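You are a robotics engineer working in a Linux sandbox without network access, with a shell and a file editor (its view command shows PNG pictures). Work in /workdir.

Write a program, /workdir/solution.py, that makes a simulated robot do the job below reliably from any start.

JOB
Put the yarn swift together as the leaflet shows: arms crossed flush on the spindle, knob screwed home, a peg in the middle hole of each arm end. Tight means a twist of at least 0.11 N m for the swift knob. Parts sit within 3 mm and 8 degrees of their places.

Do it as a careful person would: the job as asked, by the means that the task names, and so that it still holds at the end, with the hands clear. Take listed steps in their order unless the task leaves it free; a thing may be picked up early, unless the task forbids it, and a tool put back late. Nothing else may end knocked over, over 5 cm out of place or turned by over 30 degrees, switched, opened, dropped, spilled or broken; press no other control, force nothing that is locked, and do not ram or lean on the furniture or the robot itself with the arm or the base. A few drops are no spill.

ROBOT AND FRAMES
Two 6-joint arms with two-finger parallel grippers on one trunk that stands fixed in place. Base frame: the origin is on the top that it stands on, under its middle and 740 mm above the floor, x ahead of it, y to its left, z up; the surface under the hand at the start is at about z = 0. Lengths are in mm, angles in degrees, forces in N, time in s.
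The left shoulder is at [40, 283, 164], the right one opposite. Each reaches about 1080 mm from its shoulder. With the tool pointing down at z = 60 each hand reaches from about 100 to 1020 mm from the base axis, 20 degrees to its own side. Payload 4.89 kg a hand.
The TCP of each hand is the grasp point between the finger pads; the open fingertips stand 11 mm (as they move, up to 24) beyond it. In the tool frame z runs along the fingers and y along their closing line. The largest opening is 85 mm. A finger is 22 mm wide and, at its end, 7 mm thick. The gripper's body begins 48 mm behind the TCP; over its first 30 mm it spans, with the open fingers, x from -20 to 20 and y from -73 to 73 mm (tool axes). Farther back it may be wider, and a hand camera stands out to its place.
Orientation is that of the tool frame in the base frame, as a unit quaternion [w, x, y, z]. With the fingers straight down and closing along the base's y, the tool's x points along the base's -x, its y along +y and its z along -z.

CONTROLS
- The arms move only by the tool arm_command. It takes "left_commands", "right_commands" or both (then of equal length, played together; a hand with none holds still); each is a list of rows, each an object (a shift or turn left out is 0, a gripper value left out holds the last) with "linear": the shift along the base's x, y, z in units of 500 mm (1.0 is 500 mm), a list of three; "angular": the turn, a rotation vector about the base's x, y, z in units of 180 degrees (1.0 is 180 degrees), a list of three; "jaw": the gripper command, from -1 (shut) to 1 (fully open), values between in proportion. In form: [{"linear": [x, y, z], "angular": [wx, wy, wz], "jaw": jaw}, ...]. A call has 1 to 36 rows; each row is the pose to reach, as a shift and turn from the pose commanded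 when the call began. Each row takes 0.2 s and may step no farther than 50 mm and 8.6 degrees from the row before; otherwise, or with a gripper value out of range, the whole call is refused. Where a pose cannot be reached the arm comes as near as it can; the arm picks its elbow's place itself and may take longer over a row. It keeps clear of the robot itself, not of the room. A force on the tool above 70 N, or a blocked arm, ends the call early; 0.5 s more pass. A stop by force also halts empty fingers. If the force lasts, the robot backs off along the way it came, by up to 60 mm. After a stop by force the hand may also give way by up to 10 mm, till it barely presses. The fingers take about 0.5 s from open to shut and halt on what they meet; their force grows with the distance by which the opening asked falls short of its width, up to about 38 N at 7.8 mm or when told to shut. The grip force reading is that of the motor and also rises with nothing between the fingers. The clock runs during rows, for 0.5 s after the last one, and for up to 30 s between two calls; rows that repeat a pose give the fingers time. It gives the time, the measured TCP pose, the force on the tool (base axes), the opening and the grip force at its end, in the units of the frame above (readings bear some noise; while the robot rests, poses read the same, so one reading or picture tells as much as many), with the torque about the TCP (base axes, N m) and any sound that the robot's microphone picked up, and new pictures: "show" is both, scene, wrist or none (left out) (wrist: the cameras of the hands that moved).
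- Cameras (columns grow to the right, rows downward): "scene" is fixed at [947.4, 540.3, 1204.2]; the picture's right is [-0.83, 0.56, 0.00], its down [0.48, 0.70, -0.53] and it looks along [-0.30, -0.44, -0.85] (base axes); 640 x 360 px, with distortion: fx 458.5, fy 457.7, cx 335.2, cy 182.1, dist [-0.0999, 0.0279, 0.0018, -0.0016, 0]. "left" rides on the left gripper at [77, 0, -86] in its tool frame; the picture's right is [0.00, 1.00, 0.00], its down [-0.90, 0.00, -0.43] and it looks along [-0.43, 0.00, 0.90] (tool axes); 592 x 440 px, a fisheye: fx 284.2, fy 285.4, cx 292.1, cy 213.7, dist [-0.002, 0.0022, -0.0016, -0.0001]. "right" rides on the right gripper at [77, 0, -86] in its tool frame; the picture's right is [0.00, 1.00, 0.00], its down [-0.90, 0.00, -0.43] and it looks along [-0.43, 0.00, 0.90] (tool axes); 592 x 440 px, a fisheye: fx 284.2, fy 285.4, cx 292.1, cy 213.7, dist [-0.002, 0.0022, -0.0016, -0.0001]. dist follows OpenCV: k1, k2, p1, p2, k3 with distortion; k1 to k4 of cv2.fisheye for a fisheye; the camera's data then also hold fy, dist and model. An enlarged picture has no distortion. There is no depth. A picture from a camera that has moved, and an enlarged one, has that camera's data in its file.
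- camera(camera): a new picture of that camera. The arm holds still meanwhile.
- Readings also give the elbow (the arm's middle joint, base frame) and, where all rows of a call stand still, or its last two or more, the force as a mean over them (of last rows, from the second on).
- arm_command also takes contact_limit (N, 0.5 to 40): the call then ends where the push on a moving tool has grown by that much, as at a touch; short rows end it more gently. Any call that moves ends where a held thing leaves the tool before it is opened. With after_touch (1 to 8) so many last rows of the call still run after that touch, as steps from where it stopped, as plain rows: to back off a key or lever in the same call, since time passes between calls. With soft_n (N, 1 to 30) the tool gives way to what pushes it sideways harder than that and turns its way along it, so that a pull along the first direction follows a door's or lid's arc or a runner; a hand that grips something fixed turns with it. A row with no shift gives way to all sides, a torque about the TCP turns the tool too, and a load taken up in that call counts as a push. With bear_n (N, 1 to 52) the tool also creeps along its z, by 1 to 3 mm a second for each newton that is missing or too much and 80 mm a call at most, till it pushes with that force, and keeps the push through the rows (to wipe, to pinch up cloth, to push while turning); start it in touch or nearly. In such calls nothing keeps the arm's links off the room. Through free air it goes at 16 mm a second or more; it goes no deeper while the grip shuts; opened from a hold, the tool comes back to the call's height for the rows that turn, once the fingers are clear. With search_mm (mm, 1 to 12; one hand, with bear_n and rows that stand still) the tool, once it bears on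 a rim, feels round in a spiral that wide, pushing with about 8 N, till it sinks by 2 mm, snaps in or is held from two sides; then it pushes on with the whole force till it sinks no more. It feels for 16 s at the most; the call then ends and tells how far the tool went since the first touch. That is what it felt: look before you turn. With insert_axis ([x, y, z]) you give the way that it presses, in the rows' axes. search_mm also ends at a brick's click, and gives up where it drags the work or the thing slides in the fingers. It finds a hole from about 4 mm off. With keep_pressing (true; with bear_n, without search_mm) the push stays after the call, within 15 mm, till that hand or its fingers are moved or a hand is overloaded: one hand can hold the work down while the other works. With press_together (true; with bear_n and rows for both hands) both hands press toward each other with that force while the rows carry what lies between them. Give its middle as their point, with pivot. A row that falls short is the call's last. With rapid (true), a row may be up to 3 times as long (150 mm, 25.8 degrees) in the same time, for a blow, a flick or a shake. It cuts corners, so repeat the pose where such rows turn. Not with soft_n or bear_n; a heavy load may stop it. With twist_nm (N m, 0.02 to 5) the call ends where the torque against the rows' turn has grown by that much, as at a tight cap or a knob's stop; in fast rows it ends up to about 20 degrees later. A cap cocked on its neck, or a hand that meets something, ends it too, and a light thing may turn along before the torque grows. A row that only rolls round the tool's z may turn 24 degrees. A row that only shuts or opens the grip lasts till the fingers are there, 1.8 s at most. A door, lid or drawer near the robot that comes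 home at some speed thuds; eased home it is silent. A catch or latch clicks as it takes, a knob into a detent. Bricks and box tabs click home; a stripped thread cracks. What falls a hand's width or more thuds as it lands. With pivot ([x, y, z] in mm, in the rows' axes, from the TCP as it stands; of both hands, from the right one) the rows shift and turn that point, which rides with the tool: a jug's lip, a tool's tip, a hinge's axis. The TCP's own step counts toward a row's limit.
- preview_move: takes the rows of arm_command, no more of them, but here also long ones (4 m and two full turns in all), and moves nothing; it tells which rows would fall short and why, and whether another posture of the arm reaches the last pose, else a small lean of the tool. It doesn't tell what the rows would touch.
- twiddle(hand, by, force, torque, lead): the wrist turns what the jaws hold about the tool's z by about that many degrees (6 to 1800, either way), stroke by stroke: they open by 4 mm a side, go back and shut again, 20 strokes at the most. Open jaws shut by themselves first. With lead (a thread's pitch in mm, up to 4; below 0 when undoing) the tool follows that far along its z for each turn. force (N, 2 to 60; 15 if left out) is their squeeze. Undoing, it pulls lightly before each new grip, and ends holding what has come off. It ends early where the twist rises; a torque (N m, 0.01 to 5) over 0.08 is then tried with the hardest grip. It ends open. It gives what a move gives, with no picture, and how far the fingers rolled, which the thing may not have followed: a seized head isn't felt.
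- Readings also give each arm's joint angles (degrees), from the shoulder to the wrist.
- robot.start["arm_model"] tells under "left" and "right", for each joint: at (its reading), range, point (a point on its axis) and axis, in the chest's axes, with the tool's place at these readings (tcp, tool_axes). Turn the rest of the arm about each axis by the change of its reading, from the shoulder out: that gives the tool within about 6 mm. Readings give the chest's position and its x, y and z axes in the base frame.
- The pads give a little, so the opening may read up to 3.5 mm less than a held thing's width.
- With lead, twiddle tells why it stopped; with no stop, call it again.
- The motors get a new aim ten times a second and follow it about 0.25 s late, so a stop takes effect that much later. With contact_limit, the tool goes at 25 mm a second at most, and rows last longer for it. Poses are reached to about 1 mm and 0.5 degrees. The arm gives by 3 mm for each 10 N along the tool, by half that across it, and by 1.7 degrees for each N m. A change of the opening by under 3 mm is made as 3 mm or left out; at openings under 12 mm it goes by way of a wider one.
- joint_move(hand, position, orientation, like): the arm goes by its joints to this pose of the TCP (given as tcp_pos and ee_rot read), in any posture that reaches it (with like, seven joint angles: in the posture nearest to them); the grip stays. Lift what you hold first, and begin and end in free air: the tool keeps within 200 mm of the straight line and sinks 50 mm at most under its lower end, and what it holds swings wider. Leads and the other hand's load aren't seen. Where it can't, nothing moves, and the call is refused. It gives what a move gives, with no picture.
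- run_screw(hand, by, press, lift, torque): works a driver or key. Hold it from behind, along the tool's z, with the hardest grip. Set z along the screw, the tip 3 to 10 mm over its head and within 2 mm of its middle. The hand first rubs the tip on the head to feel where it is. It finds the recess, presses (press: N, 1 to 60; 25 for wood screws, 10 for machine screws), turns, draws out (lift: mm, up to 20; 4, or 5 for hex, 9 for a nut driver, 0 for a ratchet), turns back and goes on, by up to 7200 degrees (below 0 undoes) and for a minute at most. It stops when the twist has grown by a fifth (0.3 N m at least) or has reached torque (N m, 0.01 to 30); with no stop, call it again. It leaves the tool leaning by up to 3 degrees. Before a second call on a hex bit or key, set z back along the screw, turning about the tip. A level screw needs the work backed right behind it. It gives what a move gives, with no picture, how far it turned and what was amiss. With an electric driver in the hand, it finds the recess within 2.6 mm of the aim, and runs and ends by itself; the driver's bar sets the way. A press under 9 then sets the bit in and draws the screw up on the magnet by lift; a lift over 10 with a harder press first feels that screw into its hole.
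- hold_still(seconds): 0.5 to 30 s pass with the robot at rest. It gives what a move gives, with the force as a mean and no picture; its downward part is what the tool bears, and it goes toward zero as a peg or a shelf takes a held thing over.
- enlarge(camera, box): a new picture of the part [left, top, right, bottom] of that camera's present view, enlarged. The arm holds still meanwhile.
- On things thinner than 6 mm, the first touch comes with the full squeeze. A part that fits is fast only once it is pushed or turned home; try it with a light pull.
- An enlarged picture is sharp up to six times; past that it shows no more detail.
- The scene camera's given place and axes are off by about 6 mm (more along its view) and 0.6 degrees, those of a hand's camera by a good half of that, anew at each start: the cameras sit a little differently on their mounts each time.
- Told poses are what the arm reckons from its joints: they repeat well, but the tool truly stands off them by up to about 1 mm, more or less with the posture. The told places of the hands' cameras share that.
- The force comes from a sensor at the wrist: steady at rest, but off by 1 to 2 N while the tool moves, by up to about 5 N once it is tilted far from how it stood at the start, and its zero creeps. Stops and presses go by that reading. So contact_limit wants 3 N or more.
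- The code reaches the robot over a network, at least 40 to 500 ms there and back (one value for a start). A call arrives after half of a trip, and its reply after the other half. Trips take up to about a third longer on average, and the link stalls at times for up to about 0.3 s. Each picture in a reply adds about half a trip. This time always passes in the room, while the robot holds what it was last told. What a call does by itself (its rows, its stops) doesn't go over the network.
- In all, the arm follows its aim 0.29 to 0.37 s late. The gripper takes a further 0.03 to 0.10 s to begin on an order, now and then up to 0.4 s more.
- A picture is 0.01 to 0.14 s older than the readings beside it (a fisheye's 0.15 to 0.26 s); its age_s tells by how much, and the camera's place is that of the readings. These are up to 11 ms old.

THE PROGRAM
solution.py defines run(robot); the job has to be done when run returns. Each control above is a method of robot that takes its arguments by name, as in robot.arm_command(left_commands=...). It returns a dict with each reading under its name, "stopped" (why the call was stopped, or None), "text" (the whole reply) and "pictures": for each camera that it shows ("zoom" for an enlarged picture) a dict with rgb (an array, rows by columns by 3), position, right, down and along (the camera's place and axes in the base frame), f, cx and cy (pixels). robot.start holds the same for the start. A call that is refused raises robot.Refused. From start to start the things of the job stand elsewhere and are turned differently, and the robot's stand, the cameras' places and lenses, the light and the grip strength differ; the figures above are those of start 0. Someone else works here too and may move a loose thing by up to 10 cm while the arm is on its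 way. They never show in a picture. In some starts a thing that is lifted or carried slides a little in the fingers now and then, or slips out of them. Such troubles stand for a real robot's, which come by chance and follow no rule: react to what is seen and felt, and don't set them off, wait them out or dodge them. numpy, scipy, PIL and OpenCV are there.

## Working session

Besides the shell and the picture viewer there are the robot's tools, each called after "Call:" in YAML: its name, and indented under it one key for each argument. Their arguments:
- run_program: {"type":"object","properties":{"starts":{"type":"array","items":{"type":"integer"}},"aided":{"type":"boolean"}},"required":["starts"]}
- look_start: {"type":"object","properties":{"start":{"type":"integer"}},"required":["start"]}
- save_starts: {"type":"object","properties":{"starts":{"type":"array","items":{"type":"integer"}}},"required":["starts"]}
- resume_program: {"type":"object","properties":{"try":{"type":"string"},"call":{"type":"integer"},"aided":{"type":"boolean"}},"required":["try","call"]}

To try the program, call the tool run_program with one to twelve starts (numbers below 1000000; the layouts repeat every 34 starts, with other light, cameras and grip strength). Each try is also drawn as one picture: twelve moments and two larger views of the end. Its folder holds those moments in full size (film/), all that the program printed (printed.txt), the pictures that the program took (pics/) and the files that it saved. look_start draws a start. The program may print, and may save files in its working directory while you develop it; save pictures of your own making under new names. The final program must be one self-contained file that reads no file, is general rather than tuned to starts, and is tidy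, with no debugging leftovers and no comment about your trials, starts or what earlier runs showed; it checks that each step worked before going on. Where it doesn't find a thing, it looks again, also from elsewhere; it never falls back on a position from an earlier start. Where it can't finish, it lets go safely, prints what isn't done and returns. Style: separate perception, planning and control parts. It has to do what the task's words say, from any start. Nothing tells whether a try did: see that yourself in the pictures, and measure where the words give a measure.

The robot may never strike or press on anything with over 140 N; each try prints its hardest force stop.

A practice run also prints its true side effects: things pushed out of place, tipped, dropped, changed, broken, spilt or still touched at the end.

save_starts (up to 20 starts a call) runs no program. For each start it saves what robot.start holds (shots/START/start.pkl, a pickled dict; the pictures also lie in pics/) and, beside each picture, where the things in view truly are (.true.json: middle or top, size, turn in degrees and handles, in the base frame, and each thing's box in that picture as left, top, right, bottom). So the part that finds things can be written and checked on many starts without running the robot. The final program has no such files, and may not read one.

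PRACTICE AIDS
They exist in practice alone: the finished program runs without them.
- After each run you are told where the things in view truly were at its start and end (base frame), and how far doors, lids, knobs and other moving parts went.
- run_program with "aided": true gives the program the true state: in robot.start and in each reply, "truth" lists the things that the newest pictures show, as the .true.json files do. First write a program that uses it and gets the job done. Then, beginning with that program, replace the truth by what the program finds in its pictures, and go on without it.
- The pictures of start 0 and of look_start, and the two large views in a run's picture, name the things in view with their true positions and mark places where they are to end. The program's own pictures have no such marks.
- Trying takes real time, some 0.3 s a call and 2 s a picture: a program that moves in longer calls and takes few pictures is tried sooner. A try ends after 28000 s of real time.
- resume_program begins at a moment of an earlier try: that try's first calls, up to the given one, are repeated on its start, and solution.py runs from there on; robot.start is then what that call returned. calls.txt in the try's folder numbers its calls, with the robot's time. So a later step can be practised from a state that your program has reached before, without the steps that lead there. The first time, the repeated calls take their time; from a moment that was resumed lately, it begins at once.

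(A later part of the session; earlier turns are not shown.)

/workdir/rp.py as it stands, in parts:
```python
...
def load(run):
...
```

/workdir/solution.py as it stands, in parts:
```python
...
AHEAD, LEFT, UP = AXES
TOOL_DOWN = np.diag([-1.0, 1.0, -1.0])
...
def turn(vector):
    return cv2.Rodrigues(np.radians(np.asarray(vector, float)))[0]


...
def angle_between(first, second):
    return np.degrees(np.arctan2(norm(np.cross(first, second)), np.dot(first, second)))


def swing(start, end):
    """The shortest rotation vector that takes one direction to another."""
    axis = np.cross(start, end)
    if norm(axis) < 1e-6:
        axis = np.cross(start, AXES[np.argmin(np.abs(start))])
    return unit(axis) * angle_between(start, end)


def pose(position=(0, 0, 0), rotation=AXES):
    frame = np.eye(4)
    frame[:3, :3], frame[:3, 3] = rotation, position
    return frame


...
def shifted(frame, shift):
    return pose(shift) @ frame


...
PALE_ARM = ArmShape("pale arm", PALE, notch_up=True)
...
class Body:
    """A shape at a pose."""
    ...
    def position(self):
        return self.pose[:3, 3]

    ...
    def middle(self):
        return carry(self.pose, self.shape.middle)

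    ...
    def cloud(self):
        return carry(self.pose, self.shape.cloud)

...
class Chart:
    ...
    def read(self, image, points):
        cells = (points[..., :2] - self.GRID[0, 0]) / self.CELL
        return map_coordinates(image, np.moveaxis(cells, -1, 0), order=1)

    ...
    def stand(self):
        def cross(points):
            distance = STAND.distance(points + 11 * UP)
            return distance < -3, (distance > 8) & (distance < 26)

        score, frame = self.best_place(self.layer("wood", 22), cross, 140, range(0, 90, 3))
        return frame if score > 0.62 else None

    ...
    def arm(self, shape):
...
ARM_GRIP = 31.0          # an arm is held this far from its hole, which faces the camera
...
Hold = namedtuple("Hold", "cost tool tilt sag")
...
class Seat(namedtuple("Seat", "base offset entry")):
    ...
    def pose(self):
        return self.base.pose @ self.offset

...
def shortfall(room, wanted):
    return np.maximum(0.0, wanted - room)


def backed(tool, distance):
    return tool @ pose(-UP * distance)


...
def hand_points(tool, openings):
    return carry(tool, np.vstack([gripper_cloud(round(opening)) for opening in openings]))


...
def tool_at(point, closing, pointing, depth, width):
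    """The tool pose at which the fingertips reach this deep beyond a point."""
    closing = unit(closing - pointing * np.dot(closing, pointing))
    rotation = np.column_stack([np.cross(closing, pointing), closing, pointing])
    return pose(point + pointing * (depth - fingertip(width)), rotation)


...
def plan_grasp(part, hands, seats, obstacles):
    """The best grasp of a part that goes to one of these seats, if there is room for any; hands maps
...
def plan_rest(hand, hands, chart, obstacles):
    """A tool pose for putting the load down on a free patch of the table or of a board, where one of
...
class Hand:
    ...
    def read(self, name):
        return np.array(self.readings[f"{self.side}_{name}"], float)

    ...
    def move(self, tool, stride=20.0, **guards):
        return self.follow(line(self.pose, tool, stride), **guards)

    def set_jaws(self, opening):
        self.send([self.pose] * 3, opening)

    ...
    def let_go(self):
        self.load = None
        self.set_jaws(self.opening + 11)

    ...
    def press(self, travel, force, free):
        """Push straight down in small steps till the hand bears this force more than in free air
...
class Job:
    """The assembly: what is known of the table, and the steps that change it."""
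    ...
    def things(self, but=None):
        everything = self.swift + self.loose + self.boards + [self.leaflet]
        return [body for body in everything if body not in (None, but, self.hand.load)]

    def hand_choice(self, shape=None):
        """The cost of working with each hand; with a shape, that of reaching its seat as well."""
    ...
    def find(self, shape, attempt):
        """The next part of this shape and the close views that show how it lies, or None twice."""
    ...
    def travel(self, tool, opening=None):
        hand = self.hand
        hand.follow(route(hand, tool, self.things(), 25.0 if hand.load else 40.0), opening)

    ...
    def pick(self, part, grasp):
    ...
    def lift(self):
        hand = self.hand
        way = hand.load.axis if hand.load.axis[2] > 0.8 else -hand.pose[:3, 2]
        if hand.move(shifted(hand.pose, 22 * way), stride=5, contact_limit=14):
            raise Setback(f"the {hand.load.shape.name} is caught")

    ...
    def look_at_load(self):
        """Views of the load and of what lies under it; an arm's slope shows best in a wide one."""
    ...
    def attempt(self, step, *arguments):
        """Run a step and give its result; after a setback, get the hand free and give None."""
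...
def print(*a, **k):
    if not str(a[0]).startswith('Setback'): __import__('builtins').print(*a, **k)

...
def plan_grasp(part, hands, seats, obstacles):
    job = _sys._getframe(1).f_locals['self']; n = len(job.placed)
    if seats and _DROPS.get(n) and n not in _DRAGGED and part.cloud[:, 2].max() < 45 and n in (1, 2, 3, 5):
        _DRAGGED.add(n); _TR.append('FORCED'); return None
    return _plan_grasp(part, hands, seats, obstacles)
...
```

```bash
cd /workdir && cat src/b_see.py
```

```text
# ======================================================================================
# Perception: pictures, fitting models to them, finding things on the table
# ======================================================================================

def camera_pose(picture):
    axes = np.column_stack([picture["right"], picture["down"], picture["along"]])
    return pose(picture["position"], Rotation.from_matrix(axes).as_matrix())


def ramp(values, zero, one):
    return np.clip((values - zero) / (one - zero), 0, 1)


def sample(image, pixels):
    """The image's values at these pixels, which come as rows of points."""
    pixels = pixels.astype(np.float32)
    return cv2.remap(image, pixels[..., 0], pixels[..., 1], cv2.INTER_LINEAR, borderMode=cv2.BORDER_REPLICATE)


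class View:
    """A picture with its camera's pose and the bodies that ride in front of that camera."""

    def __init__(self, picture, frame, riders=()):
        self.picture, self.pose, self.riders = picture, frame, list(riders)
        self.fisheye = picture.get("model") == "fisheye"
        self.focal = np.array([picture["f"], picture.get("fy", picture["f"])])
        self.centre = np.array([picture["cx"], picture["cy"]])
        self.size = np.array(picture["rgb"].shape[1::-1])

    @property
    def eye(self):
        return self.pose[:3, 3]

    def bent(self, angle):
        return angle * np.polyval(np.r_[self.picture["dist"][::-1], 1], angle ** 2)

    def project(self, points):
        local = (points - self.eye) @ self.pose[:3, :3]
        if not self.fisheye:
            return self.centre + self.focal * local[..., :2] / np.maximum(local[..., 2:], 1e-3)
        angle = np.arctan2(norm(local[..., :2], axis=-1, keepdims=True), local[..., 2:])
        return self.centre + self.focal * self.bent(angle) * unit(local[..., :2])

    def rays(self, pixels):
        flat = (pixels - self.centre) / self.focal
        radius = norm(flat, axis=-1, keepdims=True)
        angle = 2 * radius - self.bent(radius) if self.fisheye else np.arctan(radius)
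        return np.concatenate([unit(flat) * np.sin(angle), np.cos(angle)], axis=-1) @ self.pose[:3, :3].T

    def shows(self, pixels, margin=5):
        within = np.all((pixels > margin) & (pixels < self.size - 1 - margin), axis=-1)
        return within & (norm(pixels - self.centre, axis=-1) < 290) if self.fisheye else within

    @cached_property
    def unhidden(self):
        """The pixels that show the room and not the hand or its load."""
        pixels = np.stack(np.meshgrid(np.arange(2, self.size[0], 4), np.arange(2, self.size[1], 4)), axis=-1)
        free = self.shows(pixels, 2).ravel()
        for body in self.riders:
            free &= ~body.meets(self.eye, self.rays(pixels).reshape(-1, 3))
        free = cv2.erode(free.reshape(pixels.shape[:2]).astype(np.float32), np.ones((3, 3)))
        return cv2.resize(free, tuple(map(int, self.size)), interpolation=cv2.INTER_NEAREST)

    @cached_property
    def likeness(self):
        """How well each pixel matches each material's colour, from 0 to 1."""
        smooth = cv2.GaussianBlur(self.picture["rgb"].astype(np.float32) / 255, (0, 0), 0.7)
        hue, saturation, value = cv2.split(cv2.cvtColor(smooth, cv2.COLOR_RGB2HSV))
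        hue = (hue + 60) % 360 - 60
        lit = ramp(value, 0.05, 0.11)

        def band(hues, dull, vivid):
            return ramp(hue, hues[0], hues[1]) * ramp(hue, hues[3], hues[2]) * ramp(saturation, dull, vivid) * lit

        blue = band((178, 194, 232, 255), 0.05, 0.12)
        glare = band((15, 25, 70, 90), 0.02, 0.07) * ramp(value, 0.92, 0.97)
        pale = np.maximum(band((25, 31, 65, 80), 0.14, 0.24), glare)
        brown = band((7, 13, 26, 32), 0.2, 0.35)
        return {PALE: pale, BROWN: brown, RED: band((-40, -22, 8, 14), 0.15, 0.3),
                "wood": np.minimum(pale + brown, 1), "green": band((85, 110, 172, 190), 0.08, 0.16),
                "blue": blue, "white": ramp(saturation, 0.26, 0.17) * ramp(value, 0.2, 0.35) * (1 - blue)}

    @cached_property
    def warm(self):
        return np.dstack([self.likeness[colour] for colour in (PALE, BROWN, RED)])

    @cached_property
    def shades(self):
        return cv2.GaussianBlur(np.sqrt(self.picture["rgb"].astype(np.float32) + 10), (0, 0), 0.9)

    @cached_property
    def grain(self):
        """The slope of the shades that is just more than noise."""
        return max(0.05, 3 * float(np.median(norm(np.gradient(self.shades, axis=1), axis=2))))


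# Visible edge samples: place, normal across the line of sight, pixel, pixels per mm along that
# normal, colour, and whether another colour lies behind.
Sight = namedtuple("Sight", "points normals pixels across colours outline")
Match = namedtuple("Match", "outline edges count")
RAY_STEPS = np.geomspace(0.5, 90, 18)[:, None]
REACH = 12


def body_sight(body, view, others):
    eye = body.local(view.eye)
    edges = body.shape.edges(eye)
    edges = edges[view.shows(view.project(carry(body.pose, edges[:, :3])))]
    first, second, rounding = edges[:, 3:6], edges[:, 6:9], edges[:, 10]
    rays = unit(eye - edges[:, :3])
    facing, bend = (dot(first, rays), dot(second, rays)), dot(first, second)
    resolved = norm(eye - edges[:, :3], axis=1) / view.focal[0] < edges[:, 11]
    contour = facing[0] * facing[1] < 0
    keep = contour | ((np.minimum(*facing) > 0) & (rounding == 0) & (bend < 0.9) & resolved)
    normals = unit(np.cross(np.cross(first, second), rays))
    normals *= np.where(dot(normals, first + second) < 0, -1, 1)[:, None]
    points = edges[:, :3] + rounding[:, None] * normals
    points, normals, rays, contour, colours = (a[keep] for a in (points, normals, rays, contour, edges[:, 9].astype(int)))

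    hidden = body.shape.inside(points[:, None] + rays[:, None] * RAY_STEPS).any(axis=1)
    backed = body.shape.inside((points + 1.5 * normals)[:, None] - rays[:, None] * RAY_STEPS).any(axis=1)
    outline = contour & (colours != METAL) & ~(backed & ((colours != BROWN) | (body.shape is not STAND)))
    points, normals, rays = carry(body.pose, points), normals @ body.pose[:3, :3].T, rays @ body.pose[:3, :3].T
    for other in others:
        hidden |= other.meets(points, rays)
        if other.shape.colours:
            outline &= ~(np.isin(colours, other.shape.colours) & other.meets(points + 1.5 * normals, -rays))
    pixels = view.project(points)
    across = (view.project(points + 0.1 * normals) - pixels) * 10
    return Sight(*(a[~hidden] for a in (points, normals, pixels, across, colours, outline)))


def sight(bodies, view, around):
    everything = list(dict.fromkeys([*bodies, *around, *view.riders]))
    parts = [body_sight(body, view, [other for other in everything if other is not body]) for body in bodies]
    return Sight(*map(np.concatenate, zip(*parts)))


def best_peaks(response, floor, ceiling):
    """For each row of responses: the offset of its best peak from the middle, and whether it has one."""
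    inner = response[:, 1:-1]
    offsets = np.arange(inner.shape[1]) - inner.shape[1] // 2
    peaks = (inner > response[:, :-2]) & (inner >= response[:, 2:]) & (inner > floor)
    merit = peaks * np.minimum(inner, ceiling) * np.exp(-1.5 * (offsets / offsets[-1]) ** 2)
    best, rows = merit.argmax(axis=1), np.arange(len(merit))
    before, top, after = (response[rows, best + k] for k in range(3))
    return offsets[best] + 0.5 * (after - before) / np.maximum(2 * top - before - after, 1e-6), peaks.any(axis=1)


def own_colour(view, seen, offsets):
    """How much the picture looks like each sample's colour at a row of pixel offsets from it."""
    own = np.minimum(seen.colours, RED)[:, None, None]
    return np.take_along_axis(sample(view.warm, seen.pixels[:, None] + offsets), own, axis=2)[..., 0]


def outline_offsets(view, seen, window):
    """How far outside each outline sample the body's colour ends (mm), and where it does so."""
    pitch = np.maximum(window / REACH, 0.4 / norm(seen.across, axis=1))
    line = np.arange(-REACH - 5, REACH + 6)[:, None] * (seen.across * pitch[:, None])[:, None]
    fall = np.array([[1, 2, 3, 3, 0, -3, -3, -2, -1]], np.float32) / 9
    offsets, found = best_peaks(cv2.filter2D(own_colour(view, seen, line), -1, fall)[:, 4:-4], 0.3, 0.7)
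    return offsets * pitch, found & seen.outline


def colour_ends(view, seen):
    """At which samples the body's colour lies just within the outline and not just beyond it."""
    scale = norm(seen.across, axis=1, keepdims=True)
    offsets = scale * [-1.0, -0.4, 0.6, 1.2, 1.8] + [-1.5, -0.5, 1.5, 3.0, 4.0]
    likeness = own_colour(view, seen, offsets[..., None] * unit(seen.across)[:, None])
    return likeness[:, :2].max(axis=1) - likeness[:, 2:].min(axis=1) > 0.4


def shade_lines(view, pixels, across, offsets):
    """The shades at these pixel offsets across an edge, averaged along it."""
    normal = unit(across)[:, None]
    line, tangent = pixels[:, None] + normal * offsets[..., None], normal[..., ::-1] * [1, -1]
    return sum(sample(view.shades, line + tangent * slide) for slide in (-2, 0, 2)) / 3


def edge_offsets(view, seen, window):
    """How far from each edge sample the picture has an edge (mm), and where it has one."""
    scale = norm(seen.across, axis=1)
    pitch = np.maximum(window * scale, 2.0) / REACH
    offsets = np.arange(-REACH - 1, REACH + 2) * pitch[:, None]
    slope = norm(shade_lines(view, seen.pixels, seen.across, offsets + 0.7)
                 - shade_lines(view, seen.pixels, seen.across, offsets - 0.7), axis=2) / 1.4
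    offsets, found = best_peaks(slope, view.grain, 4 * view.grain)
    return offsets * pitch / scale, found


def move_all(bodies, rigid):
    for body in bodies:
        body.pose = rigid @ body.pose


def fit_step(bodies, views, around, finder, window, prior, stiffness):
    """Move the bodies as one toward the edges found within the window."""
    pivot = bodies[0].position
    rows, gaps, spreads = [], [], []
    for view in views:
        seen = sight(bodies, view, around)
        if len(seen.points):
            offsets, found = finder(view, seen, window)
            rows.append(np.c_[seen.normals, np.radians(np.cross(seen.points - pivot, seen.normals))][found])
            gaps.append(offsets[found])
            spreads.append(np.maximum(window / 4, 0.6 / norm(seen.across[found], axis=1)))
    if sum(map(len, gaps)) < 8:
        return
    rows, gaps, spreads = map(np.concatenate, (rows, gaps, spreads))
    strayed = difference(bodies[0].pose, prior)
    step, trust = np.zeros(6), min(1.0, 20 / len(gaps))
    for softness in (3, 2, 1.4, 1, 1):
        weights = trust / np.maximum(spreads, 0.3) ** 2 / (1 + ((gaps - rows @ step) / (softness * spreads)) ** 2) ** 2
        weighted = rows.T * weights
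        step = np.linalg.solve(weighted @ rows + stiffness, weighted @ gaps - stiffness @ strayed)
    move_all(bodies, motion(step, pivot))


def slide_along(arm, views, around, reach):
    """Shift an arm along its length to where its holes and cross edges show best."""
    along, shifts = arm.pose[:3, 0], np.arange(-reach, reach + 0.1, 0.2)
    merit = -0.02 * np.abs(shifts)
    for view in views:
        seen = sight([arm], view, around)
        crossing = np.abs(seen.normals @ along) > 0.4
        if crossing.sum() > 8:
            pixels = view.project(seen.points[crossing] + shifts[:, None, None] * along).reshape(-1, 2)
            slope = 0
            for part in np.array_split(np.arange(len(pixels)), len(pixels) // 30000 + 1):
                pair = shade_lines(view, pixels[part], seen.across[crossing][part % crossing.sum()], np.array([-0.8, 0.8]))
                slope = np.append(slope, norm(pair[:, 1] - pair[:, 0], axis=1) / 1.6)
            merit += np.tanh(slope[1:] / (3 * view.grain)).reshape(len(shifts), -1).sum(axis=1)
    arm.pose = shifted(arm.pose, along * shifts[np.argmax(merit)])


def agreement(bodies, views, around=(), tolerance=0.4):
    """The shares of the outline and of all edges that the pictures bear out."""
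    outline, edges = [[]], [[]]
    for view in views:
        seen = sight(bodies, view, around)
        if len(seen.points):
            outline.append(colour_ends(view, seen)[seen.outline])
            edges.append(edge_offsets(view, seen, tolerance)[1])
    outline, edges = np.concatenate(outline), np.concatenate(edges)
    return Match(outline.sum() / (len(outline) + 3), edges.sum() / (len(edges) + 3), len(edges))


def fit(bodies, views, around, slack, window, axes=AXES, prior=None):
    """Fit bodies, as one rigid thing, to the pictures: first to the outline of their colours,
    then to their edges. Slack tells how far the first body may lie from its prior pose, as a
    step in the given axes; the window tells how far from its present pose it is sought."""
    prior = bodies[0].pose if prior is None else prior
    basis = np.kron(np.eye(2), axes)
    stiffness = basis @ np.diag(1.0 / np.square(slack)) @ basis.T
    reach = window
    while window > 1.2:
        fit_step(bodies, views, around, outline_offsets, window, prior, stiffness)
        window *= 0.65
    if len(bodies) == 1 and bodies[0].shape in ARMS:
        slide_along(bodies[0], views, around, max(reach, 3))
    for window in (0.9, 0.6, 0.4, 0.4):
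        fit_step(bodies, views, around, edge_offsets, window, prior, stiffness)
    return agreement(bodies, views, around)


def believable(match):
    """Clear edges make up for an outline that is lost against a background of the same colour."""
    return match.count > 30 and match.edges > 0.5 and match.outline > (0.3 if match.edges > 0.82 else 0.55)


def merit(match):
    return (match.edges - 0.55) * match.count + 100 * match.outline


def believable_in(views, body, around, slack, window, **options):
    """Fit one body, and leave it where it was unless the pictures bear the fit out."""
    before = body.pose
    if believable(fit([body], views, around, slack, window, **options)):
        return True
    body.pose = before
    return False


def best_guess(body, guesses, views, around, slack, window, axes=AXES):
    """Fit the body from each guessed pose and keep the fit that the pictures bear out best."""
    results = []
    for guess in guesses:
        body.pose = guess
        match = fit([body], views, around, slack, window, axes)
        results.append((merit(match), match, body.pose))
        if len(results) == 1 and believable(match) and min(match.outline, match.edges) > 0.82:
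            break
    _, match, body.pose = max(results, key=lambda result: result[0])
    return believable(match)


def rolled(frame, angle):
    return frame @ pose(rotation=turn(AHEAD * angle))


def identify(part, views, wide_views, around):
    """Find how a roughly known part lies, from two close views. An arm's ends show in the wide ones."""
    if part.shape in ARMS:
        axes, level = part.pose[:3, :3], pose(part.position * [1, 1, 0]) @ spin(heading(part.pose))
        guesses = [rolled(shifted(level, UP * height), roll) for height, roll in product((12, 30, 48), (0, 45, 90))]
        best_guess(part, [part.pose] + guesses, views + wide_views, around, (20, 20, 15, 0.1, 5, 5), 14, axes)
        guesses = [rolled(part.pose, roll) for roll in sorted(range(-180, 180, 15), key=abs)]
        return best_guess(part, guesses, views, around, (8, 5, 5, 8, 2, 2), 5, axes)
    if part.shape is KNOB:
        leans = [0 * AHEAD, 180 * AHEAD] + [axis * tilt for tilt in (20, 44, 90, 140) for axis in circle(10)]
        guesses = [pose(part.middle, turn(lean)) @ pose(-KNOB.middle) for lean in leans]
        return best_guess(part, guesses, views, around, (10, 10, 10, 20, 20, 20), 9)
    leans = [0 * AHEAD] + [part.pose[:3, :3] @ axis * 12 for axis in circle(6)]
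    guesses = [motion(np.r_[0, 0, 0, lean], part.middle) @ part.pose for lean in leans]
    return best_guess(part, guesses, views, around, (20, 20, 20, 12, 12, 12), 9)


def mount_correction(views, stand):
    """How a camera truly sits, from views of the stand: the correction to its told pose, and
    the largest disagreement that is left among the views (mm)."""
    sightings = []
    for view in views:
        seen = Body(STAND, stand.pose)
        if not believable_in([view], seen, (), (15, 15, 10, 2, 2, 5), 16):
            return None, np.inf
        sightings.append(inv(view.pose) @ seen.pose)

    def gaps(values):
        mount, level = pose(values[:3], turn(values[3:6])), pose((*values[6:8], 0)) @ spin(values[8])
        return np.array([difference(view.pose @ mount @ seen, level) for view, seen in zip(views, sightings)])

    def misfit(values):
        return np.r_[(gaps(values) / (0.25, 0.25, 0.4, 0.3, 0.3, 0.1)).ravel(), values[:3] / 5, values[3:6] / 0.6]

    values = least_squares(misfit, np.r_[np.zeros(6), stand.position[:2], heading(stand.pose)]).x
    return pose(values[:3], turn(values[3:6])), norm(gaps(values)[:, :3], axis=1).max()


class Chart:
    """The table seen from straight above, pieced together from wide views."""
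    CELL = 4.0
    GRID = np.stack(np.meshgrid(np.arange(160, 900, CELL), np.arange(-780, 780, CELL), indexing="ij"), axis=-1)

    def __init__(self, views):
        self.views = views
        top = (self.layer("blue", 0) + self.layer("green", 0) > 0.7).astype(np.uint8)
        top = cv2.morphologyEx(top, cv2.MORPH_OPEN, np.ones((5, 5))) > 0
        if top.sum() < 3000:
            raise Setback("the table top is not in sight")
        x, y = np.moveaxis(self.GRID, -1, 0)
        margins = [x - x.min()]
        for outward, along, axis in ((x, y, 0), (y, x, 1), (-y, x, 1)):
            lines = top.sum(axis=axis) > 25
            slope, level = siegelslopes(np.where(top, outward, -np.inf).max(axis=axis)[lines], along.max(axis=axis)[lines])
            margins.append(level + slope * along - outward)
        self.inland = np.maximum(np.min(margins, axis=0), 0).astype(np.float32)

    def layer(self, colour, height):
        """How much each cell looks like this colour at this height; the floor is left out."""
        points = np.dstack([self.GRID, np.full(self.GRID.shape[:2], height)])
        total = weight = 0
        for view in self.views:
            pixels = view.project(points)
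            seen = sample(view.unhidden, pixels) * view.shows(pixels)
            behind = view.eye + (points - view.eye) * view.eye[2] / (view.eye[2] - height)
            on_table = self.edge_distance(behind) > 0 if height else 1
            total, weight = total + seen * on_table * sample(view.likeness[colour], pixels), weight + seen
        return total / np.maximum(weight, 1e-3)

    def read(self, image, points):
        cells = (points[..., :2] - self.GRID[0, 0]) / self.CELL
        return map_coordinates(image, np.moveaxis(cells, -1, 0), order=1)

    def edge_distance(self, points):
        """How far inside the table's edge these points lie; 0 beyond it."""
        return self.read(self.inland, points)

    def best_place(self, image, pattern, radius, headings):
        """The score and the pose at which a pattern fits an image best. The pattern maps points
        to the region that should be filled and the region that should be empty."""
        span = np.arange(-radius, radius + 1, self.CELL)
        patch = np.stack(np.meshgrid(span, span, [0.0], indexing="ij"), axis=-1)[:, :, 0]
        best = (-np.inf, None)
        for angle in headings:
            filled, empty = pattern(patch @ turn(UP * angle))
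            kernel = (filled / filled.sum() - 0.5 * empty / empty.sum()).astype(np.float32)
            score = cv2.filter2D(image, -1, kernel, borderType=cv2.BORDER_CONSTANT)
            cell = np.unravel_index(score.argmax(), score.shape)
            if score[cell] > best[0]:
                best = (score[cell], pose((*self.GRID[cell], 0)) @ spin(angle))
        return best

    def stand(self):
        def cross(points):
            distance = STAND.distance(points + 11 * UP)
            return distance < -3, (distance > 8) & (distance < 26)

        score, frame = self.best_place(self.layer("wood", 22), cross, 140, range(0, 90, 3))
        return frame if score > 0.62 else None

    def cross_heading(self, stand, shapes):
        """Which way the first of these arms points on the stand, up to half a turn."""
        ends = np.array(list(product(np.r_[-172:-119:8, 120:173:8], (-10, 0, 10), [0])))
        points = np.array([carry(pose(stand.position) @ spin(angle), ends) for angle in range(180)])
        scores = [self.read(self.layer(shape.colours[0], ARM_SEAT + 6), points).mean(axis=1) for shape in shapes]
        return np.argmax(sum(np.roll(score, 90 * i) for i, score in enumerate(scores)))

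    def arm(self, shape):
        def bar(points):
            along, across = np.abs(points[..., 0]), np.abs(points[..., 1])
            ends = (along > 186) & (along < 204) & (across < 14)
            return (along < 176) & (across < 9), ends | ((along < 180) & (across > 24) & (across < 34))

        score, frame, top = max(
            ((*self.best_place(self.layer(shape.colours[0], top), bar, 204, range(-90, 90, 3)), top)
             for top in (18, 34, 52)), key=lambda found: found[0])
        return Body(shape, shifted(frame, UP * max(9, top - 7))) if score > 0.5 else None

    def leaflet(self):
        def foot(points):
            x, y = points[..., 0], np.abs(points[..., 1])
            behind = (x > -15) & (x < -1)
            return behind & (y < 210), ((x > 1) & (x < 15) & (y < 210)) | (behind & (y > 214) & (y < 250))

        paper = (self.layer("white", 0) - self.layer("blue", 0)) * (self.GRID[..., 0] < 450)
        score, frame = self.best_place(paper, foot, 252, range(-36, 37, 2))
        return Body(LEAFLET, frame) if score > 0.6 else None

    def boards(self):
        green = (self.layer("green", BOARD_TOP) > 0.45).astype(np.uint8)
        green = cv2.morphologyEx(cv2.morphologyEx(green, cv2.MORPH_OPEN, np.ones((3, 3))), cv2.MORPH_CLOSE, np.ones((13, 13)))
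        boards = []
        for patch in cv2.findContours(green, cv2.RETR_EXTERNAL, cv2.CHAIN_APPROX_SIMPLE)[0]:
            centre, size, angle = cv2.minAreaRect(self.GRID[patch[:, 0, 1], patch[:, 0, 0]].astype(np.float32))
            if min(size) > 60:
                block = Block(UP * BOARD_TOP / 2, np.r_[np.add(size, self.CELL), BOARD_TOP] / 2)
                boards.append(Body(Shape("board", [block]), pose((*centre, 0)) @ spin(angle)))
        return boards

    def colour_at(self, points, colours):
        """For each view, how much each row of points looks like one of these colours."""
        return np.array([sum(sample(view.likeness[colour], view.project(points)) for colour in colours).mean(axis=1)
                         for view in self.views])

    def head_sightings(self, peg):
        """Whether a peg's red head shows, in each view that has a clear sight of its place."""
        head = (peg.middle + circle(6) * 4)[None]
        return [red > 0.5 for red, view in zip(self.colour_at(head, [RED])[:, 0], self.views)
                if np.all(sample(view.unhidden, view.project(head)) * view.shows(view.project(head)))]

    def red_spots(self):
        """The middles of red things, found where the views agree, the plainest first."""
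        depths = [cv2.distanceTransform(((view.likeness[RED] > 0.5) * view.unhidden).astype(np.uint8), cv2.DIST_L2, 5)
                  for view in self.views]
        spots = []
        for view, depth in zip(self.views, depths):
            depth = cv2.GaussianBlur(depth, (0, 0), 1)
            peaks = np.argwhere((depth == cv2.dilate(depth, np.ones((7, 7)))) & (depth > 1.2))[:, ::-1]
            for ray in view.rays(peaks):
                points = view.eye + np.outer((np.arange(4, 140, 2.0) - view.eye[2]) / min(ray[2], -1e-3), ray)
                radii = [sample(image, other.project(points)[None])[0] * norm(points - other.eye, axis=1) / other.focal[0]
                         for other, image in zip(self.views, depths)]
                merit_along = np.sqrt(np.prod(radii, axis=0)) * (self.edge_distance(points) > 0)
                if merit_along.max() > 4.5:
                    spots.append((merit_along.max(), points[merit_along > 0.9 * merit_along.max()].mean(axis=0)))
        return [point for _, point in sorted(spots, key=lambda spot: -spot[0])]

    def red_part(self, spot):
        """The knob or the peg whose red head is at this spot, if it is either."""
        ring = np.array([circle(16) * 12.5 @ turn(swing(UP, view.eye - spot)).T + spot for view in self.views])
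        if np.diagonal(self.colour_at(ring, [RED])).min() > 0.62:
            return Body(KNOB, pose(spot - KNOB.middle))
        axes = np.vstack([[UP]] + [circle(48) * np.cos(rise) + UP * np.sin(rise)
                                   for rise in np.radians([0, -12, 12, 25, 40, 55, 70, 82])])
        axes = axes[spot[2] - 90 * axes[:, 2] > -8]
        shafts = spot - axes[:, None] * np.arange(14, 78, 6.0)[:, None]
        score = self.colour_at(shafts, [PALE, RED]).mean(axis=0) + 0.15 * (axes[:, 2] == 1)
        for view in self.views:
            aside = unit(np.cross(axes, view.eye - spot))[:, None] * 14
            flanks = view.project(np.concatenate([shafts + aside, shafts - aside], axis=1))
            score -= 0.15 * sample(view.likeness[PALE], flanks).mean(axis=1)
        if score.max() > 0.5:
            return Body(PEG, pose(spot, turn(swing(UP, axes[score.argmax()]))) @ pose(-PEG.middle))
        return None

    def red_parts(self, known):
        """The knob and the pegs that are not among the known bodies."""
        parts = []
        for spot in self.red_spots():
            taken = [body for body in known + parts if body.shape in (KNOB, PEG, LEAFLET)]
            explained = all(any(body.meets(view.eye, unit(spot - view.eye)[None])[0] for body in taken)
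                            for view in self.views)
            if not explained and all(body.distance(spot) > 5 for body in taken):
                part = self.red_part(spot)
                parts += [part] if part else []
        return parts
```

```bash
cd /workdir && cat build.py && cat > src/roll.py <<'E'

# ---- development: roll an arm over on the bare table ----
_P = {}
def arm_grips(arm):
    along, across, top = arm.pose[:3, :3].T
    d = _P['e'] - 9
    faces = ((top, across, 28.0, d), (-top, across, 28.0, d), (across, top, 18.0, -3.0), (-across, top, 18.0, -3.0))
    upper, closing, width, depth = max(faces, key=lambda face: face[0][2])
    _P['flat'] = width == 28
    for side in (-1, 1):
        ahead = along * side
        yield 0, tool_at(arm.position - ahead * ARM_GRIP, np.cross(-upper, ahead), -upper, depth, width), width, False
def resting_holds(shape, grip, width):
    holds = []
    for lean in np.array([-1, 1]) * (_P['lean'] if _P['flat'] else 50):
        tool = pose(rotation=TOOL_DOWN @ turn(AHEAD * lean))
        along = (tool @ grip)[:3, 0]
        tool = pose(rotation=turn(swing(along, along * [1, 1, 0]))) @ tool
        part = Body(shape, tool @ grip)
        tool = shifted(tool, -np.r_[part.middle[:2], part.cloud[:, 2].min()])
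        holds.append(Hold(0, tool, 0, shortfall(hand_points(tool, (width, width + 11))[:, 2].min(), 1.2)))
    return holds
def resting_cost(shape, tilt, drop): return 0 * drop + 100 * (drop == 0)
def _put(self):
    hand = self.hand
    tool = plan_rest(hand, self.hand_choice(hand.load.shape), self.chart, self.things())
    self.travel(shifted(tool, 16 * UP))
    hand.move(shifted(tool, 0 * UP), stride=3, contact_limit=6)
    free = hand.force
    hand.press(16.0, 2.5, free)
    s = f"gap {hand.load.cloud[:, 2].min():.1f} hand {hand_points(hand.pose, [28])[:, 2].min():.1f} F{(hand.force - free)[2]:.1f}"
    hand.load = None
    hand.set_jaws(hand.opening + _P['play'])
    s += f" F{(hand.force - free)[2]:.1f} w{hand.opening}"
    hand.move(backed(hand.pose, 14), stride=3)
    hand.move(backed(hand.pose, 35), stride=6)
    return s
def _assemble(self):
    k = int(abs(self.stand.position.sum())) % 3
    for e, lean, play in [[(6, 60, 4), (6, 66, 4), (8, 63, 4), (6, 69, 4)], [(6, 63, 4), (4.5, 66, 4), (6, 63, 8), (10, 66, 4)], [(8, 66, 4), (6, 57, 4), (6, 72, 4), (8, 69, 4)]][k]:
        _P.update(e=e, lean=lean, play=play)
        for _ in range(2):
            try:
                part, views = self.find(PALE_ARM, 0)
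                before = angle_between(part.axis, UP)
                self.pick(part, plan_grasp(part, self.hand_choice(), [], self.things(but=part)))
                if _P['flat'] and _: self.hand.let_go(); self.hand.move(backed(self.hand.pose, 45)); print('FAILED'); break
                self.lift(); self.look_at_load()
                print((e, lean, play) if _P['flat'] else 'side', f'tilt {before:.0f}', _put(self))
            except Setback as t:
                print(t); self.attempt(self.free_hand, self.put_down)
Job.assemble = _assemble
E
python3 build.py hook+roll 600 && cp solution.py /tmp/x.py && python3 -c "import ast;ast.parse(open('/tmp/x.py').read())"
```

```text
import sys,glob
src=''.join(open(f).read() for f in sorted(glob.glob('/workdir/src/[a-d]_*.py')))
open('/workdir/sol.py','w').write(src)
if len(sys.argv)>1:
    extra='' if sys.argv[1]=='final' else ''.join(open(f'/workdir/src/{n}.py').read() for n in sys.argv[1].split('+'))
    if len(sys.argv)>2: extra=extra.replace('_LIMIT = 99999','_LIMIT = '+sys.argv[2])
    open('/workdir/solution.py','w').write(src+extra+''.join('\n'+a+'\n' for a in sys.argv[3:]))
```

Call:
run_program:
  starts: [0,1,4,7,12,15]
  aided: true

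```text
start 0: the program ran to its end; ended at 397 s after 214 calls; force stops 0; side effects: none; picture: runs/023_start0/film.png
truly, at the start (base frame, mm): swift stand middle [483.0, -63.0, 31.0], turned -79.0 degrees; pale arm middle [494.0, -302.0, 27.0], turned 173.0 degrees; dark arm middle [494.0, -431.0, 22.0], turned 2.0 degrees; swift peg middle [436.0, 209.0, 55.0], turned 100.0 degrees; swift peg middle [423.0, 287.0, 55.0], turned 100.0 degrees; swift peg middle [510.0, 221.0, 55.0], turned 100.0 degrees; swift peg middle [497.0, 300.0, 55.0], turned 100.0 degrees; swift knob middle [612.0, 253.0, 30.0], turned 134.0 degrees; swift peg board middle [503.0, 260.0, 9.0], turned 100.0 degrees; swift arm board middle [490.0, -337.0, 9.0], turned 83.0 degrees; swift leaflet middle [201.0, 14.0, 133.0], turned 90.0 degrees
truly, at the end (base frame, mm): swift stand middle [483.0, -63.0, 31.0], turned -79.0 degrees; pale arm middle [480.0, -527.0, 9.0], turned 179.0 degrees; dark arm middle [494.0, -431.0, 22.0], turned 2.0 degrees; swift peg middle [436.0, 209.0, 55.0], turned 100.0 degrees; swift peg middle [423.0, 287.0, 55.0], turned 100.0 degrees; swift peg middle [510.0, 221.0, 55.0], turned 100.0 degrees; swift peg middle [497.0, 300.0, 55.0], turned 100.0 degrees; swift knob middle [612.0, 253.0, 30.0], turned 134.0 degrees
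(8, 66, 4) tilt 0 gap 5.0 hand -0.4 F3.8 F10.7 w30.9
FAILED
(6, 57, 4) tilt 0 gap 0.7 hand 1.2 F2.1 F3.0 w32.0
FAILED
(6, 72, 4) tilt 0 gap 15.1 hand -1.6 F2.0 F3.1 w32.0
FAILED
(8, 69, 4) tilt 0 gap 9.7 hand -0.9 F3.8 F7.8 w31.6
FAILED
Not done: pale arm, dark arm, knob, peg, peg, peg, peg
real 441s cpu 51s calls 215

start 1: the program ran to its end; ended at 435 s after 219 calls; force stops 0; side effects: none; picture: runs/023_start1/film.png
truly, at the start (base frame, mm): swift stand middle [536.0, -49.0, 31.0], turned 80.0 degrees; pale arm middle [485.0, -271.0, 24.0], turned -15.0 degrees; dark arm middle [482.0, -396.0, 27.0], turned -180.0 degrees; swift peg middle [404.0, 201.0, 55.0], turned 91.0 degrees; swift peg middle [403.0, 281.0, 55.0], turned 91.0 degrees; swift peg middle [479.0, 202.0, 55.0], turned 91.0 degrees; swift peg middle [478.0, 282.0, 55.0], turned 91.0 degrees; swift knob middle [592.0, 190.0, 30.0], turned -8.0 degrees; swift peg board middle [478.0, 242.0, 9.0], turned 91.0 degrees; swift arm board middle [482.0, -361.0, 9.0], turned 90.0 degrees; swift leaflet middle [217.0, 73.0, 133.0], turned 90.0 degrees
truly, at the end (base frame, mm): swift stand middle [536.0, -49.0, 31.0], turned 80.0 degrees; pale arm middle [461.0, -503.0, 9.0], turned -2.0 degrees; dark arm middle [482.0, -396.0, 27.0], turned -180.0 degrees; swift peg middle [404.0, 201.0, 55.0], turned 91.0 degrees; swift peg middle [403.0, 281.0, 55.0], turned 91.0 degrees; swift peg middle [479.0, 202.0, 55.0], turned 91.0 degrees; swift peg middle [478.0, 282.0, 55.0], turned 91.0 degrees; swift knob middle [592.0, 190.0, 30.0], turned -8.0 degrees
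(6, 63, 4) tilt 15 gap 1.2 hand 0.5 F5.0 F5.3 w32.0
FAILED
(4.5, 66, 4) tilt 0 gap 2.9 hand -0.7 F2.6 F8.1 w30.8
FAILED
(6, 63, 8) tilt 0 gap 1.3 hand 0.8 F2.7 F11.0 w34.4
FAILED
(10, 66, 4) tilt 0 gap 5.4 hand -0.5 F2.8 F8.0 w30.8
FAILED
Not done: pale arm, dark arm, knob, peg, peg, peg, peg
real 479s cpu 55s calls 220

start 4: the program ran to its end; ended at 422 s after 219 calls; force stops 0; side effects: none; picture: runs/023_start4/film.png
truly, at the start (base frame, mm): swift stand middle [475.0, -94.0, 31.0], turned -146.0 degrees; pale arm middle [469.0, -348.0, 27.0], turned -179.0 degrees; dark arm middle [469.0, -418.0, 27.0], turned -179.0 degrees; swift peg middle [352.0, 184.0, 55.0], turned 71.0 degrees; swift peg middle [378.0, 259.0, 55.0], turned 71.0 degrees; swift peg middle [423.0, 159.0, 55.0], turned 71.0 degrees; swift peg middle [449.0, 235.0, 55.0], turned 71.0 degrees; swift knob middle [510.0, 208.0, 30.0], turned -171.0 degrees; swift peg board middle [436.0, 197.0, 9.0], turned 71.0 degrees; swift arm board middle [469.0, -383.0, 9.0], turned 91.0 degrees
truly, at the end (base frame, mm): swift stand middle [475.0, -94.0, 31.0], turned -146.0 degrees; pale arm middle [421.0, -525.0, 9.0], turned 180.0 degrees; dark arm middle [469.0, -418.0, 27.0], turned -179.0 degrees; swift peg middle [352.0, 184.0, 55.0], turned 71.0 degrees; swift peg middle [378.0, 259.0, 55.0], turned 71.0 degrees; swift peg middle [423.0, 159.0, 55.0], turned 71.0 degrees; swift peg middle [449.0, 235.0, 55.0], turned 71.0 degrees; swift knob middle [510.0, 208.0, 30.0], turned -171.0 degrees
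(6, 60, 4) tilt 4 gap -1.0 hand 2.2 F2.1 F2.2 w31.9
FAILED
(6, 66, 4) tilt 0 gap 3.1 hand -0.9 F2.8 F7.8 w31.2
FAILED
(8, 63, 4) tilt 0 gap 2.4 hand 0.2 F5.0 F4.8 w31.9
FAILED
(6, 69, 4) tilt 0 gap 8.6 hand -0.4 F2.9 F3.4 w32.3
FAILED
Not done: pale arm, dark arm, knob, peg, peg, peg, peg
real 474s cpu 50s calls 220

start 7: the program ran to its end; ended at 485 s after 228 calls; force stops 0; side effects: none; picture: runs/023_start7/film.png
truly, at the start (base frame, mm): swift stand middle [485.0, -63.0, 31.0], turned 31.0 degrees; pale arm middle [445.0, -380.0, 27.0], turned 159.0 degrees; dark arm middle [421.0, -463.0, 27.0], turned -11.0 degrees; swift peg middle [359.0, 157.0, 55.0], turned 97.0 degrees; swift peg middle [349.0, 236.0, 55.0], turned 97.0 degrees; swift peg middle [433.0, 166.0, 55.0], turned 97.0 degrees; swift peg middle [424.0, 245.0, 55.0], turned 97.0 degrees; swift knob middle [606.0, 150.0, 12.0], turned 175.0 degrees; swift peg board middle [428.0, 206.0, 9.0], turned 97.0 degrees; swift arm board middle [432.0, -413.0, 9.0], turned 69.0 degrees
truly, at the end (base frame, mm): swift stand middle [485.0, -63.0, 31.0], turned 31.0 degrees; pale arm middle [415.0, -375.0, 27.0], turned 165.0 degrees; dark arm middle [421.0, -463.0, 27.0], turned -11.0 degrees; swift peg middle [359.0, 157.0, 55.0], turned 97.0 degrees; swift peg middle [349.0, 236.0, 55.0], turned 97.0 degrees; swift peg middle [433.0, 166.0, 55.0], turned 97.0 degrees; swift peg middle [424.0, 245.0, 55.0], turned 97.0 degrees; swift knob middle [606.0, 150.0, 12.0], turned 175.0 degrees
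(6, 60, 4) tilt 1 gap 18.0 hand 18.5 F4.0 F2.6 w32.0
FAILED
(6, 66, 4) tilt 0 gap 21.1 hand 15.3 F5.0 F3.3 w32.0
FAILED
(8, 63, 4) tilt 0 gap 20.5 hand 18.7 F2.3 F3.1 w32.0
FAILED
(6, 69, 4) tilt 0 gap 21.1 hand 11.1 F3.3 F4.3 w32.4
FAILED
Not done: pale arm, dark arm, knob, peg, peg, peg, peg
real 529s cpu 49s calls 229

start 12: the program ran to its end; ended at 437 s after 210 calls; force stops 0; side effects: none; picture: runs/023_start12/film.png
truly, at the start (base frame, mm): swift stand middle [495.0, -12.0, 31.0], turned -164.0 degrees; pale arm middle [498.0, -276.0, 27.0], turned 177.0 degrees; dark arm middle [495.0, -346.0, 27.0], turned 177.0 degrees; swift peg middle [431.0, 208.0, 55.0], turned 95.0 degrees; swift peg middle [425.0, 288.0, 55.0], turned 95.0 degrees; swift peg middle [506.0, 214.0, 55.0], turned 95.0 degrees; swift peg middle [500.0, 294.0, 55.0], turned 95.0 degrees; swift knob middle [581.0, 239.0, 30.0], turned 72.0 degrees; swift peg board middle [503.0, 254.0, 9.0], turned 95.0 degrees; swift arm board middle [496.0, -311.0, 9.0], turned 87.0 degrees; swift leaflet middle [209.0, 75.0, 133.0], turned 90.0 degrees
truly, at the end (base frame, mm): swift stand middle [495.0, -12.0, 31.0], turned -164.0 degrees; pale arm middle [480.0, -462.0, 9.0], turned 180.0 degrees; dark arm middle [495.0, -346.0, 27.0], turned 177.0 degrees; swift peg middle [431.0, 208.0, 55.0], turned 95.0 degrees; swift peg middle [425.0, 288.0, 55.0], turned 95.0 degrees; swift peg middle [506.0, 214.0, 55.0], turned 95.0 degrees; swift peg middle [500.0, 294.0, 55.0], turned 95.0 degrees; swift knob middle [581.0, 239.0, 30.0], turned 72.0 degrees
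(8, 66, 4) tilt 0 gap 4.4 hand 0.1 F3.4 F9.2 w30.4
FAILED
(6, 57, 4) tilt 0 gap -0.3 hand 0.8 F4.3 F3.3 w32.3
FAILED
(6, 72, 4) tilt 0 gap 16.3 hand 0.6 F2.5 F1.8 w32.3
FAILED
(8, 69, 4) tilt 0 gap 11.1 hand 0.7 F2.1 F1.7 w32.3
FAILED
Not done: pale arm, dark arm, knob, peg, peg, peg, peg
real 470s cpu 51s calls 211

start 15: the program ran to its end; ended at 414 s after 219 calls; force stops 0; side effects: none; picture: runs/023_start15/film.png
truly, at the start (base frame, mm): swift stand middle [506.0, -23.0, 31.0], turned -131.0 degrees; pale arm middle [494.0, -273.0, 27.0], turned -175.0 degrees; dark arm middle [500.0, -343.0, 27.0], turned -175.0 degrees; swift peg middle [433.0, 221.0, 55.0], turned 101.0 degrees; swift peg middle [419.0, 299.0, 55.0], turned 101.0 degrees; swift peg middle [507.0, 234.0, 55.0], turned 101.0 degrees; swift peg middle [492.0, 313.0, 55.0], turned 101.0 degrees; swift knob middle [660.0, 375.0, 12.0], turned -82.0 degrees; swift arm board middle [497.0, -308.0, 9.0], turned 95.0 degrees; swift peg board middle [500.0, 274.0, 9.0], turned 101.0 degrees
truly, at the end (base frame, mm): swift stand middle [506.0, -23.0, 31.0], turned -131.0 degrees; pale arm middle [461.0, -466.0, 9.0], turned 180.0 degrees; dark arm middle [500.0, -343.0, 27.0], turned -175.0 degrees; swift peg middle [433.0, 221.0, 55.0], turned 101.0 degrees; swift peg middle [419.0, 299.0, 55.0], turned 101.0 degrees; swift peg middle [507.0, 234.0, 55.0], turned 101.0 degrees; swift peg middle [492.0, 313.0, 55.0], turned 101.0 degrees; swift knob middle [660.0, 375.0, 12.0], turned -82.0 degrees
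(6, 63, 4) tilt 0 gap 2.1 hand 0.6 F5.0 F3.9 w31.9
FAILED
(4.5, 66, 4) tilt 0 gap 3.6 hand -0.5 F2.7 F5.7 w31.1
FAILED
(6, 63, 8) tilt 0 gap 2.2 hand 0.8 F3.3 F11.2 w34.4
FAILED
(10, 66, 4) tilt 0 gap 5.5 hand -0.3 F2.3 F5.8 w31.1
FAILED
Not done: pale arm, dark arm, knob, peg, peg, peg, peg
real 460s cpu 50s calls 220
```

```bash
cd /workdir && python3 - <<'E'
s=open('src/roll.py').read()
s=s.replace('''    hand.load = None
    hand.set_jaws(hand.opening + _P['play'])
    s += f" F{(hand.force - free)[2]:.1f} w{hand.opening}"
    hand.move(backed(hand.pose, 14), stride=3)
    hand.move(backed(hand.pose, 35), stride=6)
''','''    def t():
        r = self.robot.camera(camera=hand.side)
        return ' ' + str([(x['tilt'], x['centre'][2]) for x in r['truth'] if x['name'] == 'pale arm'])
    s += t()
    hand.load = None
    hand.set_jaws(hand.opening + _P['play'])
    s += f" F{(hand.force - free)[2]:.1f} w{hand.opening}" + t()
    for d in (3, 3, 4):
        hand.move(backed(hand.pose, d), stride=3); s += t()
    hand.move(backed(hand.pose, 35), stride=6)
''').replace("[[(6, 60, 4), (6, 66, 4), (8, 63, 4), (6, 69, 4)], [(6, 63, 4), (4.5, 66, 4), (6, 63, 8), (10, 66, 4)], [(8, 66, 4), (6, 57, 4), (6, 72, 4), (8, 69, 4)]][k]","[(6, 63, 4), (10, 64, 4)]")
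open('src/roll.py','w').write(s)
E
python3 build.py hook+roll 600
```

```text
(no output)
```

Call:
run_program:
  starts: [15]
  aided: true

```text
start 15: the program ran to its end; ended at 246 s after 137 calls; force stops 0; side effects: none; picture: runs/024_start15/film.png
truly, at the start (base frame, mm): swift stand middle [506.0, -23.0, 31.0], turned -131.0 degrees; pale arm middle [494.0, -273.0, 27.0], turned -175.0 degrees; dark arm middle [500.0, -343.0, 27.0], turned -175.0 degrees; swift peg middle [433.0, 221.0, 55.0], turned 101.0 degrees; swift peg middle [419.0, 299.0, 55.0], turned 101.0 degrees; swift peg middle [507.0, 234.0, 55.0], turned 101.0 degrees; swift peg middle [492.0, 313.0, 55.0], turned 101.0 degrees; swift knob middle [660.0, 375.0, 12.0], turned -82.0 degrees; swift arm board middle [497.0, -308.0, 9.0], turned 95.0 degrees; swift peg board middle [500.0, 274.0, 9.0], turned 101.0 degrees
truly, at the end (base frame, mm): swift stand middle [506.0, -23.0, 31.0], turned -131.0 degrees; pale arm middle [461.0, -463.0, 9.0], turned 180.0 degrees; dark arm middle [500.0, -343.0, 27.0], turned -175.0 degrees; swift peg middle [433.0, 221.0, 55.0], turned 101.0 degrees; swift peg middle [419.0, 299.0, 55.0], turned 101.0 degrees; swift peg middle [507.0, 234.0, 55.0], turned 101.0 degrees; swift peg middle [492.0, 313.0, 55.0], turned 101.0 degrees; swift knob middle [660.0, 375.0, 12.0], turned -82.0 degrees
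(6, 63, 4) tilt 0 gap 1.7 hand 0.5 F4.5 [(63, 18.0)] F4.0 w31.9 [(0, 9.0)] [(0, 9.0)] [(0, 9.0)] [(0, 9.0)]
FAILED
(10, 64, 4) tilt 0 gap 3.9 hand -0.5 F3.2 [(64, 20.0)] F6.0 w31.6 [(0, 9.0)] [(0, 9.0)] [(0, 9.0)] [(0, 9.0)]
FAILED
Not done: pale arm, dark arm, knob, peg, peg, peg, peg
real 250s cpu 30s calls 138
```

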